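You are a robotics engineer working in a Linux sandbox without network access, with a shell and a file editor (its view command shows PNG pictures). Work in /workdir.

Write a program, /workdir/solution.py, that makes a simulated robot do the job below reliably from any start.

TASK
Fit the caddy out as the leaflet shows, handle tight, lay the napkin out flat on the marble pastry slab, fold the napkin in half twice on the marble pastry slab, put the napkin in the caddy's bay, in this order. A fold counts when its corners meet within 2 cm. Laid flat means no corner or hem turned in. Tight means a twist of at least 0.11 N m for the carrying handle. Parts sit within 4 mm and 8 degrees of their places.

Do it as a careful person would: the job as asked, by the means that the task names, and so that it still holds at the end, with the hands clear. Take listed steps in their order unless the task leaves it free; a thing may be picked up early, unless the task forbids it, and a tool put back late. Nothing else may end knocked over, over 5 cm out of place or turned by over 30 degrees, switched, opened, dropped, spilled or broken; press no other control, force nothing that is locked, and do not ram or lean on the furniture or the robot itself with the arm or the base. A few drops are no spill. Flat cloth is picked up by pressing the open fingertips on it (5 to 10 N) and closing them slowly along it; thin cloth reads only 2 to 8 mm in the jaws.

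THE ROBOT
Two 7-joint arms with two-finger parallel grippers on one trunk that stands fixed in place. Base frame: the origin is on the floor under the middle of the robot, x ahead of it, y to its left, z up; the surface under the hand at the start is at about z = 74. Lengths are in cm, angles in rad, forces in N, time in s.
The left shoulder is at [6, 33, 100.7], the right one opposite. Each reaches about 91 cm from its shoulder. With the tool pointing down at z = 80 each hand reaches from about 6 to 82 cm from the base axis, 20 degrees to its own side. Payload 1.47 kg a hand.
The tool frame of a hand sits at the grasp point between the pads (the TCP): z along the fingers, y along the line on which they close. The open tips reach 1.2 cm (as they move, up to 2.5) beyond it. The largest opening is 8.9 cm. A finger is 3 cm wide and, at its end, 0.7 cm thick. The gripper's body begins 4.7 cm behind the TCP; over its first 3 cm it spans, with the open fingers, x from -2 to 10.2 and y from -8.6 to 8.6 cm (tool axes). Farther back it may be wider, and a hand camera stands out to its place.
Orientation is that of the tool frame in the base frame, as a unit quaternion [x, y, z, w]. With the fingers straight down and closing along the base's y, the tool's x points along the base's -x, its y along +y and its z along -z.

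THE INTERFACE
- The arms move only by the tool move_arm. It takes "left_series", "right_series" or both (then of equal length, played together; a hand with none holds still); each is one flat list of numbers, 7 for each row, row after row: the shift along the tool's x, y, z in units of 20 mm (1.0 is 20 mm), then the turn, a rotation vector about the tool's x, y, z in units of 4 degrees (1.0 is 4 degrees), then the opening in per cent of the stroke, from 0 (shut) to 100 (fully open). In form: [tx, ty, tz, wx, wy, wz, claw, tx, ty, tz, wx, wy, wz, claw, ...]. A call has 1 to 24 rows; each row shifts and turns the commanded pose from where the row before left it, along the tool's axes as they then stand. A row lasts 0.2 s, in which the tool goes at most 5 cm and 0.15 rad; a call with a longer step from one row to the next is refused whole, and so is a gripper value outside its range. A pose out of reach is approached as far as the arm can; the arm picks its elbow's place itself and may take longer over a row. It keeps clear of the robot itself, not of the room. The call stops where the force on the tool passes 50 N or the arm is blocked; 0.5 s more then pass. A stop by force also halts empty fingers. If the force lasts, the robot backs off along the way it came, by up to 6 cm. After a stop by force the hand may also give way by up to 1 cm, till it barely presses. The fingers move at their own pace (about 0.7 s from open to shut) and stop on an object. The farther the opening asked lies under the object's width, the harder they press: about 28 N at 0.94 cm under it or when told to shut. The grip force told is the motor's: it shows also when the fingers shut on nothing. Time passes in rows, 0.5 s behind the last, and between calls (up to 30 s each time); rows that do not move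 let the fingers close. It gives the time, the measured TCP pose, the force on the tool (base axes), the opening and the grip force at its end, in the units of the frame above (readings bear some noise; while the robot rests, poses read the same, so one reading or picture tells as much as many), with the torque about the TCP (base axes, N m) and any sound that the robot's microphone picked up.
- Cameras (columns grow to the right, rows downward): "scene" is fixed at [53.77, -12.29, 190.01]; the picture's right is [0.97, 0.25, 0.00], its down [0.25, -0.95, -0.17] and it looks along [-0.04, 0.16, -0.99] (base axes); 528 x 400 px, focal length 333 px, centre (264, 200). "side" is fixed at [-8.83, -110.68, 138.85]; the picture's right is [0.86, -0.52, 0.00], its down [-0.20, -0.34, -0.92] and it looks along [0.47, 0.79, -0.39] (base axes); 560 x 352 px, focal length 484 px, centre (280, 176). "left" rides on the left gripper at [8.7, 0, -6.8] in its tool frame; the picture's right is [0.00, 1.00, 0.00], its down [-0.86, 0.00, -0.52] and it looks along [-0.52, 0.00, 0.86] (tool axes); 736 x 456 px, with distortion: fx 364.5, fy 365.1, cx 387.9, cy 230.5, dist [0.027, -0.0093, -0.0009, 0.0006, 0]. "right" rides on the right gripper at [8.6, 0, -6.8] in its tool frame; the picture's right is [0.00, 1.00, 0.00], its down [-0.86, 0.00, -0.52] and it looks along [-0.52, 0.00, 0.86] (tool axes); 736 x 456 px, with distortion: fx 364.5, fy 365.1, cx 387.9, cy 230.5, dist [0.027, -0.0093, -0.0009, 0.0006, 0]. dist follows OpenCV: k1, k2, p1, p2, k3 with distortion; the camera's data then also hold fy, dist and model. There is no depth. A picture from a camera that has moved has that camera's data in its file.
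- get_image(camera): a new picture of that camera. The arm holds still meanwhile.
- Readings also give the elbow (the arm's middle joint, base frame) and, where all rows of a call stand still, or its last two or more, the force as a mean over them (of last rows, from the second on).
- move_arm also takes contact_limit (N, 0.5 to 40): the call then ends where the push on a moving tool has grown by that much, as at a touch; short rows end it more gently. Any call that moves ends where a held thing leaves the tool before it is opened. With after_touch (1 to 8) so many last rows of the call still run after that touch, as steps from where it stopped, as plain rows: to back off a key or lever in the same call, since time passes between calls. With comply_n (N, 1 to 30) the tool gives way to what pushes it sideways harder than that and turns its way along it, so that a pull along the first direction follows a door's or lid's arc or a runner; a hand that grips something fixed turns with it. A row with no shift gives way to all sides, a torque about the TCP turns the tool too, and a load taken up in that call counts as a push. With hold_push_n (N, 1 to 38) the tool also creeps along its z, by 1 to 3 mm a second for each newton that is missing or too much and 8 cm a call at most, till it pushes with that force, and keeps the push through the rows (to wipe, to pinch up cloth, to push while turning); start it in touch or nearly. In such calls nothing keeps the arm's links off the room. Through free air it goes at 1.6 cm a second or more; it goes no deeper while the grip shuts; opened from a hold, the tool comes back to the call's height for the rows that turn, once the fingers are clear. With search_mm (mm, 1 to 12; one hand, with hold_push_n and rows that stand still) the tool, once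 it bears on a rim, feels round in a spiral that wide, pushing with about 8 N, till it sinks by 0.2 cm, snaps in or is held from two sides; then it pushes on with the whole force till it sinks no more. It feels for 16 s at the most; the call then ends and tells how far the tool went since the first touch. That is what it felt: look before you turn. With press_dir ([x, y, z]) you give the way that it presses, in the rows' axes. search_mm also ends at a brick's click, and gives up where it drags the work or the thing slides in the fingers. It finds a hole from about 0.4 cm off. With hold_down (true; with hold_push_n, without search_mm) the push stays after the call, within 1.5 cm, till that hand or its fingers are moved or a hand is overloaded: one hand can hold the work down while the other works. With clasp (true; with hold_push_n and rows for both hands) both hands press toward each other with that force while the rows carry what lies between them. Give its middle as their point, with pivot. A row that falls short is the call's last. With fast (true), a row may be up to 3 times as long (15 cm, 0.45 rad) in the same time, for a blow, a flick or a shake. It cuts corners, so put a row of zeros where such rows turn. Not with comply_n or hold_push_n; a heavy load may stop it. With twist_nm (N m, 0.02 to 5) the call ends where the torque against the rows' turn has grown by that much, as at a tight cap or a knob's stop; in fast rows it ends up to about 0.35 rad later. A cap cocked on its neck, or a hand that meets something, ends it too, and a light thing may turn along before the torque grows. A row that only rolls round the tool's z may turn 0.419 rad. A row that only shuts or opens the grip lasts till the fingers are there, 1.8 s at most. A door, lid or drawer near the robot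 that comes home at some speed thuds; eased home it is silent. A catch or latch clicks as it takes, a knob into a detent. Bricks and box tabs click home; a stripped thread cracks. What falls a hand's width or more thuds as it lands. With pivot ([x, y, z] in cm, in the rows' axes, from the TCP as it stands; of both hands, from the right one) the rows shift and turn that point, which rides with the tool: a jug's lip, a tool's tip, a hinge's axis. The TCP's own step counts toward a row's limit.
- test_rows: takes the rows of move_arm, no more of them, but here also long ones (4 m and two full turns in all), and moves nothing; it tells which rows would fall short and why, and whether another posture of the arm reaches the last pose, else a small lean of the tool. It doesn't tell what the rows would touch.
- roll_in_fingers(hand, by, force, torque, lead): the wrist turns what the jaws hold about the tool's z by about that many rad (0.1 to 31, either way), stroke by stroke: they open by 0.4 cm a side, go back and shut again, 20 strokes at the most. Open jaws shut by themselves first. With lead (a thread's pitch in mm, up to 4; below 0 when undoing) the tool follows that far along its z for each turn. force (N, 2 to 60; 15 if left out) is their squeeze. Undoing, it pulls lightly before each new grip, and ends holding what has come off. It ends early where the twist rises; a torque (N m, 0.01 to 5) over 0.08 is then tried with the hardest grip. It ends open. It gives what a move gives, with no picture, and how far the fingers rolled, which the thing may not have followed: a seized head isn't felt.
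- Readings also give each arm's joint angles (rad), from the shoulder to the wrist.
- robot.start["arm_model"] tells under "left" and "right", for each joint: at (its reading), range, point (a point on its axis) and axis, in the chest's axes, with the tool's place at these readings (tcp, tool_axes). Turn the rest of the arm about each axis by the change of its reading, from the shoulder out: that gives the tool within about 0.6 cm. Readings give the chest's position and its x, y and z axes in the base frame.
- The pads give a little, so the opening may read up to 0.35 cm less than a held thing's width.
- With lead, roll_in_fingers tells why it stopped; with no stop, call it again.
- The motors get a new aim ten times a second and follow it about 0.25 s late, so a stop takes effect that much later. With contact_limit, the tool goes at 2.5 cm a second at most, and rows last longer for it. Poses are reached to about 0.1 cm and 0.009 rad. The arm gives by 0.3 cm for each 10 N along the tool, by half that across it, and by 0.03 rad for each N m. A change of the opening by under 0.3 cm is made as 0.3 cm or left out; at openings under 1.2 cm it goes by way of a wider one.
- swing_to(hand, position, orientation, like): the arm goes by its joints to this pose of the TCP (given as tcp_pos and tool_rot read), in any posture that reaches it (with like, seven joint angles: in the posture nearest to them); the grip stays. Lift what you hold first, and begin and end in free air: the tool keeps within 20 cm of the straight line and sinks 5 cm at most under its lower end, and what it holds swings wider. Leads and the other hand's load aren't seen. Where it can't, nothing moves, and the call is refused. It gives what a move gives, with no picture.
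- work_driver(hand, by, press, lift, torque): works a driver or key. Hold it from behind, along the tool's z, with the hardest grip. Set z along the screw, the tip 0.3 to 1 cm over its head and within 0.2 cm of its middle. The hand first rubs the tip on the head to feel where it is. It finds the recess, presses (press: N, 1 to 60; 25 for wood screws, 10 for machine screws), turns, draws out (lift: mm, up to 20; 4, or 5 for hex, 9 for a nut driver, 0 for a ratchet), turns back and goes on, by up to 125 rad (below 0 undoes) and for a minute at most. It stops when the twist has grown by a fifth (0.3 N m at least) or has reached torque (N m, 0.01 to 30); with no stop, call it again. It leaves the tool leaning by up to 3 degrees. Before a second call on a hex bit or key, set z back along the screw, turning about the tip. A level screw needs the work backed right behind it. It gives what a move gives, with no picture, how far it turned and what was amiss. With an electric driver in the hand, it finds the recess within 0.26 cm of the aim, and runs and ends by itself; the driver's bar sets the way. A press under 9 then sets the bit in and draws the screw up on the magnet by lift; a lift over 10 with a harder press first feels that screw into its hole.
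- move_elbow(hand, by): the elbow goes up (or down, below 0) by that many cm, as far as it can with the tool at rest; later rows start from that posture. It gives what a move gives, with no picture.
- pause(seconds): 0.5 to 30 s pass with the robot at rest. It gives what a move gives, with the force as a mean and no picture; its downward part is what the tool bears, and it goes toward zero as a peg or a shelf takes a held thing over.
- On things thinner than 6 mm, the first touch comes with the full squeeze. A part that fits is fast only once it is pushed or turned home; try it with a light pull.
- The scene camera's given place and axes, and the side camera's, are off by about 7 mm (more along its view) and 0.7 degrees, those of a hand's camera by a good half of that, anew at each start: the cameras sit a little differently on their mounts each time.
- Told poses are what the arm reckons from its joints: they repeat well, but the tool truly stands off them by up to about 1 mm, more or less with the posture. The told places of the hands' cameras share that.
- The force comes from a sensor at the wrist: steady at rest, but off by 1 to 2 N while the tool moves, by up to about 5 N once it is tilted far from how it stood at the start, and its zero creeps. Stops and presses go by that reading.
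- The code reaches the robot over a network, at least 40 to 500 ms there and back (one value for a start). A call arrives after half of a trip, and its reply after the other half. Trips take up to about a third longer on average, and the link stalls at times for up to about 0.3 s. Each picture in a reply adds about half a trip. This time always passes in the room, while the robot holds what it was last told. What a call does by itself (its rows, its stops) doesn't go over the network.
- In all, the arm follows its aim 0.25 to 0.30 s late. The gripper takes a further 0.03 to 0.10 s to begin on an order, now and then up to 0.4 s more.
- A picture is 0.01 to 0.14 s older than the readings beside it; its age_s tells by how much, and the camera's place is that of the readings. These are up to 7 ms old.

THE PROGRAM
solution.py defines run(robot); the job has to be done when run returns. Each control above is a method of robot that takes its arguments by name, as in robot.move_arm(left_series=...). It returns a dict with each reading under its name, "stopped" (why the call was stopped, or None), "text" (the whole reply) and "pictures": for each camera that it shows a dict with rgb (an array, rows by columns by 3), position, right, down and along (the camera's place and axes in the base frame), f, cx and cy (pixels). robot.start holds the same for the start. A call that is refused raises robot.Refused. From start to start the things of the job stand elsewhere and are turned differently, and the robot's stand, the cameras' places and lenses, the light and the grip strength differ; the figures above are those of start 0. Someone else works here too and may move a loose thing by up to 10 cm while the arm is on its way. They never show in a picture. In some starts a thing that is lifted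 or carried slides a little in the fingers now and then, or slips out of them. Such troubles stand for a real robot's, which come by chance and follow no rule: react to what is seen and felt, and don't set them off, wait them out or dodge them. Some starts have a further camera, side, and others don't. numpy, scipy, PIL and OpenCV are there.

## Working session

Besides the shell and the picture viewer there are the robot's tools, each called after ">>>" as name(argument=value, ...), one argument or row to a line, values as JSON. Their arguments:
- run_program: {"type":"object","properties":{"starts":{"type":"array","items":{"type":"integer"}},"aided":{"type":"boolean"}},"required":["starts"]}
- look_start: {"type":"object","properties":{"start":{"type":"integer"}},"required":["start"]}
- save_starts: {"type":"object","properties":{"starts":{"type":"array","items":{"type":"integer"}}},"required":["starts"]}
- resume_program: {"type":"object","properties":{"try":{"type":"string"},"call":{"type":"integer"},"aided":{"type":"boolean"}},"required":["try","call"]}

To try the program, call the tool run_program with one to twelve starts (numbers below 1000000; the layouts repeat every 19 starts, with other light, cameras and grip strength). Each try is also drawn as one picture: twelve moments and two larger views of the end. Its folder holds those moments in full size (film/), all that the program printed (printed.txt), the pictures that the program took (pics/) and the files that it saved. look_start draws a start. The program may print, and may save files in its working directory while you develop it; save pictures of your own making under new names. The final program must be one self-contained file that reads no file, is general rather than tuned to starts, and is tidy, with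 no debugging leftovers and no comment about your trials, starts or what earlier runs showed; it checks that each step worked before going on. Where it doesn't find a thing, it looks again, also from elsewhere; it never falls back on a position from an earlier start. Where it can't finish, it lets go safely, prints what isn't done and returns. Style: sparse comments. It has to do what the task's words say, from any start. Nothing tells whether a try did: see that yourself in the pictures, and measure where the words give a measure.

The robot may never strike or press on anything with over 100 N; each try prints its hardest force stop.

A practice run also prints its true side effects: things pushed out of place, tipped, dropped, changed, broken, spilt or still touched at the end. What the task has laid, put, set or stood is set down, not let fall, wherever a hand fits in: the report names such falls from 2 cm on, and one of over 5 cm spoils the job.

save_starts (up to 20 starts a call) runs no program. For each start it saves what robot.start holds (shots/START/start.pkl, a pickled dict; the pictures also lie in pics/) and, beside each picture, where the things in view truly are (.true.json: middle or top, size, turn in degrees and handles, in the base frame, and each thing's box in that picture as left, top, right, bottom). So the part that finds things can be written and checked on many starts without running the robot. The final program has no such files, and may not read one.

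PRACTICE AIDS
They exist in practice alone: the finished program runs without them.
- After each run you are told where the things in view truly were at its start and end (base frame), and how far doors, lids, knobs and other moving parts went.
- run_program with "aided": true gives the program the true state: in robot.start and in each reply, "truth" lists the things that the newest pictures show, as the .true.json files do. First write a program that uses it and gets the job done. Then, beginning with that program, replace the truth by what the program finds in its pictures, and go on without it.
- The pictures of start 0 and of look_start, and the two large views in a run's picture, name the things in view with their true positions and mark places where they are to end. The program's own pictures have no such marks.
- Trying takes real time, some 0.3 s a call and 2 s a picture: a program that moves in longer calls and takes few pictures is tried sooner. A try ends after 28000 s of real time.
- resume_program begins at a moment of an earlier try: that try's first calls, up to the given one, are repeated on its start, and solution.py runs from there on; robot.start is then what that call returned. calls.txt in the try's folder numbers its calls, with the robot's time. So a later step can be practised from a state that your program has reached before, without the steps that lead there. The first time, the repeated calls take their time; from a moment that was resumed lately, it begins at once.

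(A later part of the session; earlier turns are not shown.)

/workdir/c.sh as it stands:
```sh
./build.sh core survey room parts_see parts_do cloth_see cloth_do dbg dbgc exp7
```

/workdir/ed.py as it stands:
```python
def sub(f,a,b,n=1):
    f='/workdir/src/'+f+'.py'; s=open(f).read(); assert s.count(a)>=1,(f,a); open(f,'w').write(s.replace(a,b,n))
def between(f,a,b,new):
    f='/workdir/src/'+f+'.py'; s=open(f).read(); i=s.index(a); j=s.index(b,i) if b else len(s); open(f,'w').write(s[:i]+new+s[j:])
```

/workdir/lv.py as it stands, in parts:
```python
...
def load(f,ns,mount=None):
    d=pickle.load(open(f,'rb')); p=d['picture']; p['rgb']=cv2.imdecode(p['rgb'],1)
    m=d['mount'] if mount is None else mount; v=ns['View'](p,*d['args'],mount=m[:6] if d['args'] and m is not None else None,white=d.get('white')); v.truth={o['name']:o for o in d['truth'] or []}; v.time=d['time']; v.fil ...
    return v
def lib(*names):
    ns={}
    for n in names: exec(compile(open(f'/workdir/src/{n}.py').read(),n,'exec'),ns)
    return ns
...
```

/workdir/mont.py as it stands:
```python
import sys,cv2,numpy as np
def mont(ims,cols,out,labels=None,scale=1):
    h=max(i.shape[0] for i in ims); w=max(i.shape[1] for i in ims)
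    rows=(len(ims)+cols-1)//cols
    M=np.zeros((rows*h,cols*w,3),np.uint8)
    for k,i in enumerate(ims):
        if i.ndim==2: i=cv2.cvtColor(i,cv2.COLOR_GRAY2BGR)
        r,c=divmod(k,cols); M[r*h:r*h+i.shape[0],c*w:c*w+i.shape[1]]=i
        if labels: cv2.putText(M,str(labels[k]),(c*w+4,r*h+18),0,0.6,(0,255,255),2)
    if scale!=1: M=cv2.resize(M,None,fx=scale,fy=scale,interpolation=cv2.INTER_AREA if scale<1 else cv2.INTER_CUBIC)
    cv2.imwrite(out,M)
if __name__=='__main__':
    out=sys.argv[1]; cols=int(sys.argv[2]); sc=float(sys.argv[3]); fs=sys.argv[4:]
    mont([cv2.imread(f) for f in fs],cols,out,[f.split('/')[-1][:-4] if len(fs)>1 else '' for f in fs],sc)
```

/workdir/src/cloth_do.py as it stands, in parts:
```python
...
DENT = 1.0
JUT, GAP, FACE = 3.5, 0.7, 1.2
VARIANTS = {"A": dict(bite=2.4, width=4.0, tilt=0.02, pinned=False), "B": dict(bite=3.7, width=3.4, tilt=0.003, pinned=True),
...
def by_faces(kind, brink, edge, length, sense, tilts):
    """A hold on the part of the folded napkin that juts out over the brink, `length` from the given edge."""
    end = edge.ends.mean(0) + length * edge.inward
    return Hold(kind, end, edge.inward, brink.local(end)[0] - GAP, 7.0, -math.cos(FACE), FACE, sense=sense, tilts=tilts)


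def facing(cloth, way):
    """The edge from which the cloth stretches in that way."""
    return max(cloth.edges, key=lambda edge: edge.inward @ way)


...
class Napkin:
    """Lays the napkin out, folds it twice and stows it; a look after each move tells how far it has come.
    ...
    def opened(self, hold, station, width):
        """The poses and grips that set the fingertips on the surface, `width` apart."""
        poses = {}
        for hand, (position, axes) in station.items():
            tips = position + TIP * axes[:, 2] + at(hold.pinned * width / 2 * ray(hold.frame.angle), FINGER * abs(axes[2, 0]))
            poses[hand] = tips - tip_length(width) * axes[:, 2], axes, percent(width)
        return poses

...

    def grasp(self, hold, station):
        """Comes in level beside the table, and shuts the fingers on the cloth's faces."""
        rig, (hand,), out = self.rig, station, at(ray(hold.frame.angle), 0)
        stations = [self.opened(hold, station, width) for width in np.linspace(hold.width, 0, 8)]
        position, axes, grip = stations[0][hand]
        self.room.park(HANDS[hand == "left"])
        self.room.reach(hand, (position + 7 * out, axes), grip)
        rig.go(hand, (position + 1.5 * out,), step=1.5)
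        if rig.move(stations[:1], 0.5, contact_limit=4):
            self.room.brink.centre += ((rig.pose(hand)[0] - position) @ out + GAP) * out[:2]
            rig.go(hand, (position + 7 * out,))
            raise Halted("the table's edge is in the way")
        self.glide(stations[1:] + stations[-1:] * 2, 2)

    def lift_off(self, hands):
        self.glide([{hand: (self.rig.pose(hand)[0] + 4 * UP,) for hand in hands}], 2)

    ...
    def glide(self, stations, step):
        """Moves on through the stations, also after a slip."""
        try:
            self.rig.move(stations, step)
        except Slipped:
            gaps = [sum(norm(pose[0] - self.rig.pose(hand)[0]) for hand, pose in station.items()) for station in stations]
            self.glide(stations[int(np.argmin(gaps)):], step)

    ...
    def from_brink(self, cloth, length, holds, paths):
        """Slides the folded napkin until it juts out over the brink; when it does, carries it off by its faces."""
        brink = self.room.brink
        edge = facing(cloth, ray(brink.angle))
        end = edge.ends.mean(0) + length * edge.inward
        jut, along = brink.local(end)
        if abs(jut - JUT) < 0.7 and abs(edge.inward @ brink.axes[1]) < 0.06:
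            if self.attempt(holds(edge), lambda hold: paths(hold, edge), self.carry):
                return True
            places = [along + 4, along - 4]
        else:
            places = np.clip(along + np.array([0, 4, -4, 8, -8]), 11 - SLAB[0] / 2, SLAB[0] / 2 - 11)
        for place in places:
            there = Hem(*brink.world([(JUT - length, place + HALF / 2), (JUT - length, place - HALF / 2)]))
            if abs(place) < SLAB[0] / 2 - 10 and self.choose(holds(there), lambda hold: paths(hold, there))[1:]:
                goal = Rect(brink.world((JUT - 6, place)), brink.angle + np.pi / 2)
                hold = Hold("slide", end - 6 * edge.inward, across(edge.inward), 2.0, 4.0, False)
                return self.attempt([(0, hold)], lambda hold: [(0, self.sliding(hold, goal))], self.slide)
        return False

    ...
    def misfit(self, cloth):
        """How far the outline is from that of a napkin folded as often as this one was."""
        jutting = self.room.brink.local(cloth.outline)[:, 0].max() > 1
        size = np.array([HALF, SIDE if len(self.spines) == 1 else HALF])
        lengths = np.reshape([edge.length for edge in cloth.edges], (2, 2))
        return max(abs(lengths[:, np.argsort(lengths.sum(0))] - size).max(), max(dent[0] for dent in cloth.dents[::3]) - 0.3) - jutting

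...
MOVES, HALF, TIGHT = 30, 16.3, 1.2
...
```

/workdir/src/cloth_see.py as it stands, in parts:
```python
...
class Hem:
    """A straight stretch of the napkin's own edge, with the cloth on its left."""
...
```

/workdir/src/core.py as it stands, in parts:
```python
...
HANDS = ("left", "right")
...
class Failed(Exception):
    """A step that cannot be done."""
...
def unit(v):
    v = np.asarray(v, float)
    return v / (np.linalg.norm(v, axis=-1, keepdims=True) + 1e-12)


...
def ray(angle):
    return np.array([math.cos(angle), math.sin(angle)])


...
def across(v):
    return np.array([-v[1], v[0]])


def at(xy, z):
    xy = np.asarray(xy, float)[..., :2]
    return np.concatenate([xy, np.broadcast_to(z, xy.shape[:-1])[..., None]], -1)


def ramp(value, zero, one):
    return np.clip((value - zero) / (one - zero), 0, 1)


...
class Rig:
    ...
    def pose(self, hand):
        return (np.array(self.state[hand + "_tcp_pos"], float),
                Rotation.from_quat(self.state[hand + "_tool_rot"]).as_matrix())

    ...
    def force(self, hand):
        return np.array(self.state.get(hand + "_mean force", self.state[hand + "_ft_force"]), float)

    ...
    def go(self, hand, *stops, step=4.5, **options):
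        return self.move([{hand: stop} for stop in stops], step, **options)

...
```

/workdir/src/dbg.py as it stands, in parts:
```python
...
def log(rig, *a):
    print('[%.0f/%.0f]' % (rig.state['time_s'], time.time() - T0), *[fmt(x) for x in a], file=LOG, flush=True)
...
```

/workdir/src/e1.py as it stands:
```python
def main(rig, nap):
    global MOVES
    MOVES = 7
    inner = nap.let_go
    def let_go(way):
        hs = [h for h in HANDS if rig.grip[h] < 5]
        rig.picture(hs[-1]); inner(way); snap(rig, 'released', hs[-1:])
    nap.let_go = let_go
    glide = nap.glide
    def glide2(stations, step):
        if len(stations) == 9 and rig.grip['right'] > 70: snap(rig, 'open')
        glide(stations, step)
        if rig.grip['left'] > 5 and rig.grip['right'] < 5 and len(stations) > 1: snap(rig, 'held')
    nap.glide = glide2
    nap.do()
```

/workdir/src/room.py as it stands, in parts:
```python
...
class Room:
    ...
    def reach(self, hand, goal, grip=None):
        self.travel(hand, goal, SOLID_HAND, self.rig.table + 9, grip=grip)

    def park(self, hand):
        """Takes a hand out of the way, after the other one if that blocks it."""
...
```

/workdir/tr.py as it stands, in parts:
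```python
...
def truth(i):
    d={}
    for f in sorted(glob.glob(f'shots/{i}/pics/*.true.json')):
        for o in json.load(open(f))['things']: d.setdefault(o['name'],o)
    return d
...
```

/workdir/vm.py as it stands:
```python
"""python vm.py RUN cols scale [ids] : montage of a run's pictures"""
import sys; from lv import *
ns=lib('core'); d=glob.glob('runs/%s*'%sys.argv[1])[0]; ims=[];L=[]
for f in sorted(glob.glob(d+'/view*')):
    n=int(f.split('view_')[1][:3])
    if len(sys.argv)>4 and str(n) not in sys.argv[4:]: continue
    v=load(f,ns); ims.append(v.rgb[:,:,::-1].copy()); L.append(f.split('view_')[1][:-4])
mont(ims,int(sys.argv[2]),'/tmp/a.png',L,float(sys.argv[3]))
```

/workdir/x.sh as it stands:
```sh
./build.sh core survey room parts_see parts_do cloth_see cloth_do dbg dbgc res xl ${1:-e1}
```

View /tmp/a.png

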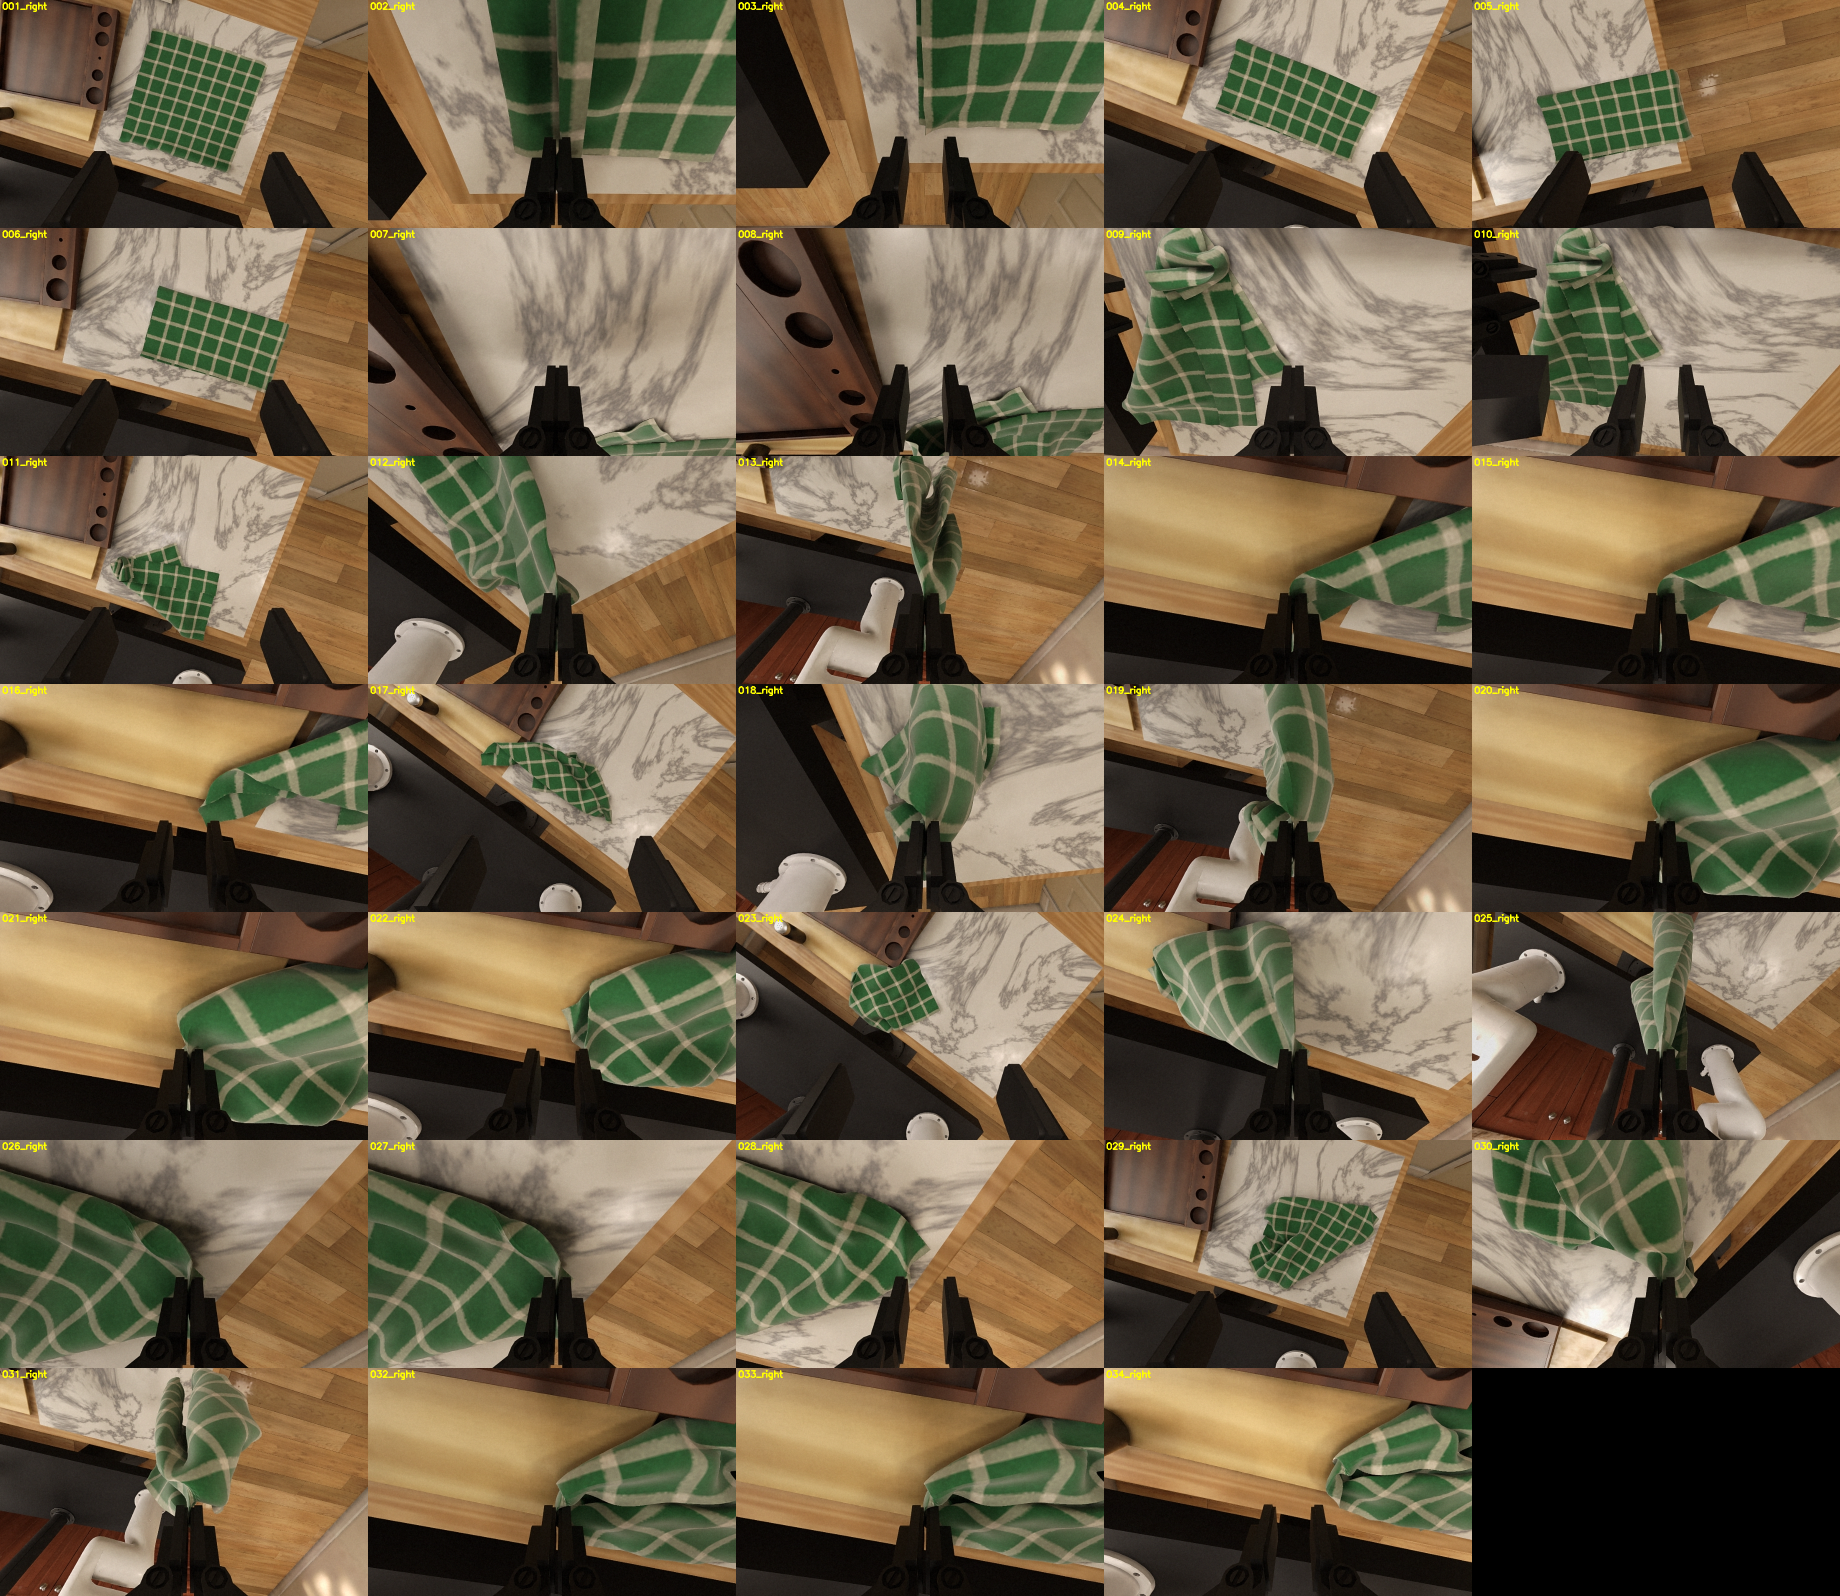

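```bash
cd /workdir; python - <<'E'
from lv import *
ns=lib('core')
for k in (4,6):
    v=load(glob.glob('runs/057_start57/view_%03d*'%k)[0],ns); print(v.truth['napkin'], v.origin)
a=load('runs/057_start57/view_005_right.pkl',ns); b=load('runs/057_start57/view_006_right.pkl',ns); c=load('runs/057_start57/view_009_right.pkl',ns)
mont([a.rgb[100:330,240:520,::-1],b.rgb[130:360,380:660,::-1],c.rgb[0:230,0:280,::-1]],3,'/tmp/a.png',None,2)
E
ls runs/057_start57/film
```

```text
{'name': 'napkin', 'centre': [38.9, -20.1, 74.2], 'corners': [[30.9, -3.2, 74.1], [30.9, -36.4, 74.1], [47.2, -36.9, 74.1], [47.2, -3.3, 74.3]], 'top_z': 75.5, 'own_corners': [[30.9, -36.4, 74.9], [30.9, -36.4, 74.1], [30.9, -3.2, 74.1], [31.7, -3.8, 75.4]], 'lies_open': 0.51} [ 40.06677652 -19.78651932 115.59021174]
{'name': 'napkin', 'centre': [39.5, -30.8, 73.9], 'corners': [[31.1, -46.4, 72.0], [47.4, -45.5, 70.6], [48.4, -14.4, 74.3], [32.1, -13.6, 74.1]], 'top_z': 75.5, 'own_corners': [[31.1, -46.4, 72.0], [30.9, -45.6, 71.5], [32.1, -13.6, 74.1], [32.8, -14.2, 75.4]], 'lies_open': 0.47} [ 41.51089839 -23.96944742 115.53039062]
00_490s.png
01_517s.png
02_547s.png
03_547s.png
04_579s.png
05_612s.png
06_646s.png
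07_680s.png
08_718s.png
09_718s.png
10_757s.png
11_767s.png
```

View /tmp/a.png

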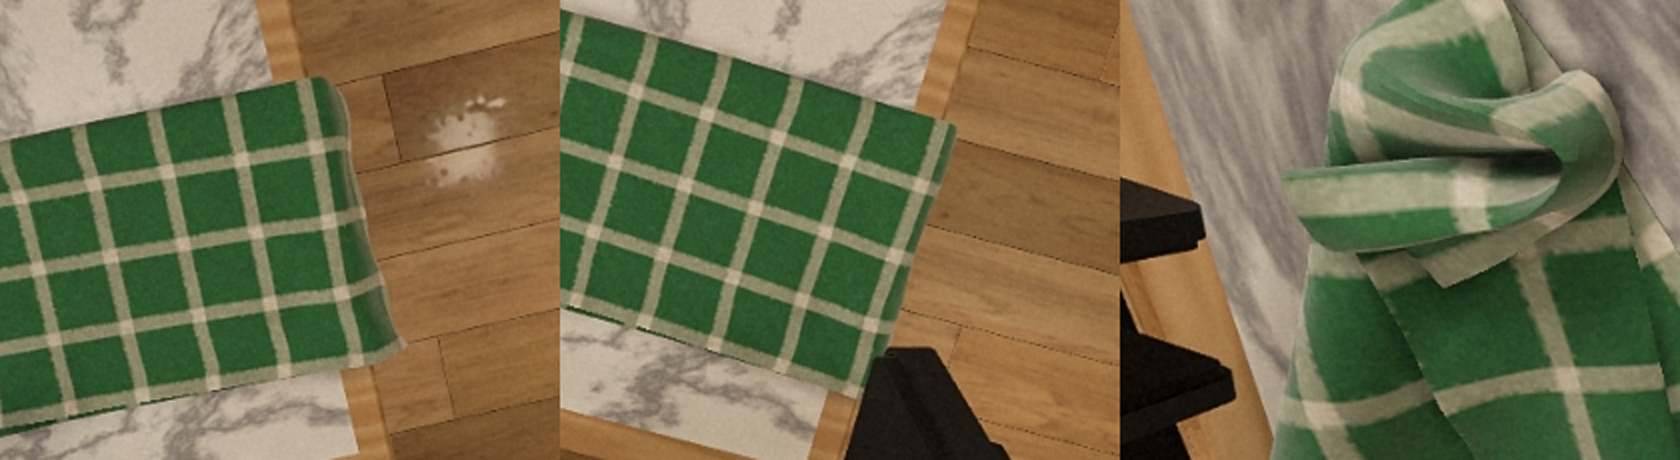

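```bash
cd /workdir; cat > /tmp/e.py <<'E'
import sys; sys.path.insert(0,'/workdir')
from ed import *
f='cloth_do'
sub(f,"JUT, GAP, FACE = 3.5, 0.7, 1.2","JUT, GAP, FACE = 2.4, 0.5, 1.2")
sub(f,"GAP, 7.0, -math.cos(FACE)","GAP, 5.5, -math.cos(FACE)")
between(f,"    def grasp(self","    def lift_off(",'''    def grasp(self, hold, station):
        """Feels for the table's side with the lower finger, and shuts the fingers on the cloth's faces."""
        rig, (hand,), out = self.rig, station, at(ray(hold.frame.angle), 0)
        position, axes, grip = self.opened(hold, station, hold.width)[hand]
        self.room.park(HANDS[hand == "left"])
        self.room.reach(hand, (position + 6 * out, axes), grip)
        rig.go(hand, (position + 0.5 * out,), step=1.5)
        touched = rig.go(hand, (position - (GAP + 0.8) * out,), step=0.2, contact_limit=3)
        side = (rig.pose(hand)[0] - position) @ out + GAP
        log(rig, 'side', touched, side, rig.force(hand))
        poses = [self.opened(hold, station, width)[hand] for width in np.linspace(hold.width, 0, 8)]
        self.glide([{hand: (position + (side - 0.25 * ramp(i, 7, 2)) * out, axes, grip)}
                    for i, (position, axes, grip) in enumerate(poses[:1] + poses + poses[-1:] * 2)], 2)

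''')
sub(f,'''        edge = facing(cloth, ray(brink.angle))
        end =''','''        edge = facing(cloth, ray(brink.angle))
        way = unit(sum(np.sign(side.way @ edge.inward) * side.way for side in cloth.edges if abs(side.way @ edge.inward) > 0.7))
        edge = Hem(*(edge.ends.mean(0) + np.outer((1, -1), HALF / 2 * across(way))))
        end =''')
sub(f,"if abs(jut - JUT) < 0.7 and abs(edge.inward @ brink.axes[1]) < 0.06:","log(self.rig, 'jut', jut, edge.inward @ brink.axes[1])\n        if abs(jut - JUT) < 0.35 and abs(edge.inward @ brink.axes[1]) < 0.04:")
sub(f,"[:, 0].max() > 1\n","[:, 0].max() > 0\n")
sub(f,"- 0.3) - jutting","- 0.3) - 2.5 * jutting")
E
python /tmp/e.py; cat >> src/e1.py <<'E'
def _stop(self, cloth): raise Failed('unfold')
Napkin.unfold = _stop
E
sed -i 's/len(stations) == 9 and rig.grip\[.right.\] > 70/len(stations) == 11 and rig.grip["right"] > 50/' src/e1.py; ./c.sh; python t6.py 0 | cut -d'|' -f1,4-; ./x.sh e1
```

```text
0 caddy -173 slide r -78>-89 m7.0 l0.00/0.00/0.00 1s | fold lr 0>-180 m3.6 l0.01/0.00/0.00 0s | srl | slide r 0>0 m7.0 l0.01/0.01/0.01 0s | fold r -90>90 m3.6 l1.20/0.08/0.60 0s | slide r 0>0 m7.0 l0.01/0.01/0.01 0s | stow r -90>-173 m3.5 l1.20/0.56/0.50 0s
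```

>>> resume_program(
  try="013_start57",
  call=178,
  aided=true,
)

```text
start 57: the program ran to its end; ended at 668 s after 98 calls; force stops 0; side effects: none; picture: runs/058_start57/film.png
truly, at the start (base frame, cm): table caddy middle [49.7, 17.4, 75.9], turned -173.0 degrees; salt shaker middle [47.1, 45.4, 78.3], turned 26.0 degrees; pepper shaker middle [29.7, 27.0, 78.3], turned -6.0 degrees; toothpick holder middle [54.3, 36.6, 78.1], turned -55.0 degrees; mustard pot middle [40.3, 42.1, 77.1], turned 21.0 degrees; mustard pot lid middle [48.0, 36.5, 76.3], turned -90.0 degrees; carrying handle middle [54.0, 42.7, 81.1], turned -90.0 degrees; napkin middle [59.7, -26.4, 75.8], its own corners [[60.0, -35.2, 74.1], [51.9, -27.5, 74.2], [65.6, -15.0, 74.1], [74.9, -27.7, 74.1]], 31% lying open; marble pastry slab top [49.5, -19.5, 74.0], turned 90.0 degrees; caddy's bay top [49.3, 20.3, 75.6], turned -173.0 degrees; small maple board middle [43.5, 25.5, 74.5], turned -90.0 degrees; handle block middle [54.0, 42.7, 75.8], turned -90.0 degrees; caddy leaflet middle [80.1, 14.1, 87.3], turned -89.0 degrees
truly, at the end (base frame, cm): table caddy middle [49.7, 17.4, 75.9], turned -173.0 degrees; salt shaker middle [47.1, 45.4, 78.3], turned 26.0 degrees; pepper shaker middle [29.7, 27.0, 78.3], turned -6.0 degrees; toothpick holder middle [54.3, 36.6, 78.1], turned -55.0 degrees; mustard pot middle [40.3, 42.1, 77.1], turned 21.0 degrees; mustard pot lid middle [48.0, 36.5, 76.3], turned -90.0 degrees; carrying handle middle [54.0, 42.7, 81.1], turned -90.0 degrees; napkin middle [48.3, 20.5, 76.0], its own corners [[55.1, 29.2, 75.8], [55.2, 29.0, 76.9], [54.0, 30.5, 75.7], [55.5, 28.2, 75.7]], 26% lying open; marble pastry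 slab top [49.5, -19.5, 74.0], turned 90.0 degrees; caddy's bay top [49.4, 20.3, 75.6], turned -173.0 degrees; handle block middle [54.0, 42.7, 75.8], turned -90.0 degrees; small maple board middle [43.5, 25.5, 74.5], turned -90.0 degrees
```

```bash
cd /workdir; cut -c1-300 runs/058_start57/log.txt; python vm.py 058 4 0.55
```

```text
[494/5] LOOK 1 open 0.98 top 75.4 gaps [32.0, 32.6, 32.6, 33.0, 45.2, 46.9] z [0.1, 0.1, 0.1, 1.2] area 0.99 size [32.95, 32.56] edges [32.99, 32.33, 32.92, 32.73] dents [0.8, 0.6, 0.6, 0.7, 0.4, 0.2, 0.1, 0.6, 0.4, 0.3, 0.4, 0.6] cut 0 hems [[33, 2.0], [33, 1.5], [33, 2.0], [29, 1.0], [33, 1.5]]
[494/5] STAGE 0 0 []
[494/6] LAY fold [60.45, -20.08] 0 29.19 sense -1 ['left', 'right'] to [-14.47, -0.04] 180 lean [0.01, 0.01] [0.0, 0.0] best [3, 'fold'] tag [3.7, 3.4, True, 0.0] cpu 0.07 tests [1]
[509/29] widths [0.2, 0.16]
[510/34] widths [0.2, 0.16]
[514/47] widths [0.2, 0.16]
[519/60] released 3 [2.2, 2.28] top 76.2 sides [5.0, 33.1, 5.2, 32.7] diag [33.3, 33.3] z [1.9, 0.1, 0.1, 0.8]
[519/60] LAY stroke [39.13, -19.57] 180 29.19 sense 1 ['right', 'left'] to [-10.37, -0.07] 180 lean [0.02, 0.01] [0.02, 0.01] best [0, 'stroke'] tag [7.8, 8.1, True, -0.01] cpu 0.07 tests [1]
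[547/119] LOOK 4 open 0.5 top 76.3 gaps [0.8, 3.0, 32.7, 32.7, 32.9, 32.9] z [0.8, 0.1, 0.1, 0.7] local [[-0.6, -16.3], [-0.4, -16.5], [-1.0, 16.4], [1.9, 16.3]] area 0.51 size [16.44, 33.13] edges [16.43, 33.86, 16.46, 32.44] dents [0.1, 0.5, 0.5, 0.5, 16.6, 16.6, 0.2, 0.2, 0.2, 0.1, 16.6, 16.6] cu
[547/119] STAGE 1 0 0.86
[547/119] jut -8.17 0.02
[547/120] LAY slide [39.13, -29.64] 1 0.0 sense 1 ['right'] to [-10.26, -20.7] 0 lean [0.01] [0.01] best [0, 'slide'] tag [2.0, 4.0, False, 0.0] cpu 0.02 tests [1, 1]
[570/159] LOOK 6 open 0.5 top 75.9 gaps [0.5, 2.6, 32.7, 32.8, 32.8, 32.9] z [-0.4, -0.9, 0.1, 0.8] local [[-0.9, -16.3], [-0.7, -16.4], [-0.5, 16.5], [2.0, 16.2]] area 0.47 size [31.37, 16.3] edges [30.67, 16.52, 32.37, 16.01] dents [0.4, 16.9, 16.6, 0.1, 1.9, 1.1, 0.3, 16.6, 16.9, 0.4, 1.1, 1.9] c
[570/159] STAGE 1 1 -0.17
[570/159] jut 2.07 0.0
[570/160] LAY fold [39.55, -44.3] -90 0.0 sense -1 ['right'] to [-10.04, 4.66] 90 lean [1.2] [0.6] best [0, 'fold'] tag [1.57, 5.5, -0.36, 1.2] cpu 0.02 tests [1]
[578/172] side True 0.14 [0.2, -1.4, 0.4]
[578/174] open 7 [8.88, 5.48] top 75.9 sides [0.2, 32.9, 2.5, 32.6] diag [32.8, 32.7] z [-0.4, -1.0, 0.1, 0.8]
[582/188] held 8 [8.88, 0.24] top 75.9 sides [0.4, 33.3, 2.5, 32.8] diag [33.0, 33.1] z [0.8, -0.2, 0.1, 0.8]
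[582/188] widths [0.24]
[584/200] held 9 [8.88, 0.24] top 81.4 sides [1.7, 32.1, 2.5, 30.9] diag [31.2, 31.7] z [4.7, 3.2, 0.1, 0.8]
[584/200] widths [0.24]
[590/231] held 10 [8.88, 0.24] top 77.9 sides [0.3, 0.5, 1.9, 2.3] diag [0.4, 2.1] z [0.9, 2.4, 0.1, 0.1]
[590/231] widths [0.24]
[595/249] released 12 [8.88, 2.24] top 75.9 sides [0.5, 0.3, 2.0, 2.7] diag [0.7, 2.2] z [0.2, 1.7, 0.1, 0.2]
[600/255] LOOK 13 open 0.25 top 75.9 gaps [0.7, 1.6, 1.6, 2.0, 2.7, 2.7] z [0.2, 1.7, 0.1, 0.2] local [[0.4, -0.9], [0.3, -0.4], [-0.0, -0.3], [-0.6, 1.6]] area 0.26 size [16.59, 16.72] edges [16.58, 17.06, 16.58, 16.38] dents [0.3, 16.4, 16.1, 0.2, 16.4, 16.4, 0.8, 16.1, 16.4, 0.1, 16.4, 16.4] cut 
[600/255] STAGE 2 0 0.76
[600/255] jut -15.26 0.02
[600/256] LAY slide [39.41, -22.54] 1 0.0 sense 1 ['right'] to [-9.97, -20.7] 0 lean [0.01] [0.01] best [0, 'slide'] tag [2.0, 4.0, False, 0.0] cpu 0.02 tests [1, 1]
[621/313] LOOK 14 open 0.25 top 75.8 gaps [0.6, 1.6, 1.6, 2.1, 2.7, 2.7] z [0.2, 1.7, 0.1, 0.3] local [[0.4, -0.9], [0.3, -0.5], [-0.0, -0.3], [-0.6, 1.7]] area 0.24 size [16.49, 16.03] edges [15.83, 16.26, 16.95, 15.97] dents [0.3, 17.0, 16.8, 0.3, 16.9, 16.4, 1.0, 16.8, 17.0, 0.2, 16.4, 16.9] cut 
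[621/313] STAGE 2 1 -1.82
[621/313] jut 2.52 0.0
[621/314] LAY stow [39.71, -44.3] -90 0.0 sense 1 ['right'] to [-6.18, 38.99] -173 lean [1.2] [0.5] best [2, 'stow'] tag [2.02, 5.5, -0.36, 1.2] cpu 0.08 tests [1]
[630/323] side True 0.15 [0.3, -1.5, -0.5]
[630/324] open 15 [8.88, 5.48] top 75.8 sides [0.4, 0.3, 2.1, 2.7] diag [0.6, 2.3] z [0.2, 1.7, 0.1, 0.3]
[633/338] held 16 [8.88, 0.4] top 75.9 sides [0.5, 0.6, 2.1, 2.7] diag [0.7, 2.3] z [0.3, 1.6, 0.1, 0.3]
[633/338] widths [0.4]
[636/359] held 17 [8.88, 0.36] top 92.8 sides [2.2, 2.6, 1.7, 1.6] diag [0.5, 3.3] z [1.9, 2.0, 1.6, 1.3]
[636/359] widths [0.36]
[646/416] held 18 [8.88, 0.36] top 96.2 sides [2.0, 3.8, 2.7, 0.4] diag [2.7, 2.4] z [5.6, 6.2, 5.7, 5.3]
[652/453] held 19 [8.88, 0.36] top 80.9 sides [0.2, 1.9, 2.7, 1.1] diag [1.7, 0.9] z [1.8, 2.9, 1.7, 1.7]
[652/453] widths [0.36]
[657/479] released 21 [8.88, 2.24] top 78.2 sides [0.2, 1.9, 2.7, 1.1] diag [1.7, 0.9] z [1.8, 2.9, 1.7, 1.7]
[668/494] LOOK 22 open 0.26 top 78.2 gaps [1.1, 1.1, 1.5, 1.7, 2.3, 2.7] z [1.8, 2.9, 1.7, 1.7] local [[-0.1, 0.0], [-0.2, 0.3], [0.8, -1.4], [-0.4, 1.1]] area 0.26 size [16.37, 16.91] edges [16.45, 17.51, 16.36, 16.38] dents [0.4, 16.3, 15.8, 0.2, 16.6, 16.6, 0.5, 15.8, 16.3, 0.1, 16.6, 16.6] cut 0
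[668/494] STAGE 2 2 1.21
Traceback (most recent call last):
  File "solution.py", line 2292, in run
    try: main(*begin(robot))
         ~~~~^^^^^^^^^^^^^^^
  File "solution.py", line 2381, in main
    nap.do()
    ~~~~~~^^
  File "solution.py", line 2187, in do
    self.unfold(cloth)
    ~~~~~~~~~~~^^^^^^^
  File "solution.py", line 2382, in _stop
    def _stop(self, cloth): raise Failed('unfold')
                            ^^^^^^^^^^^^^^^^^^^^^^
<run_path>.Failed: unfold
```

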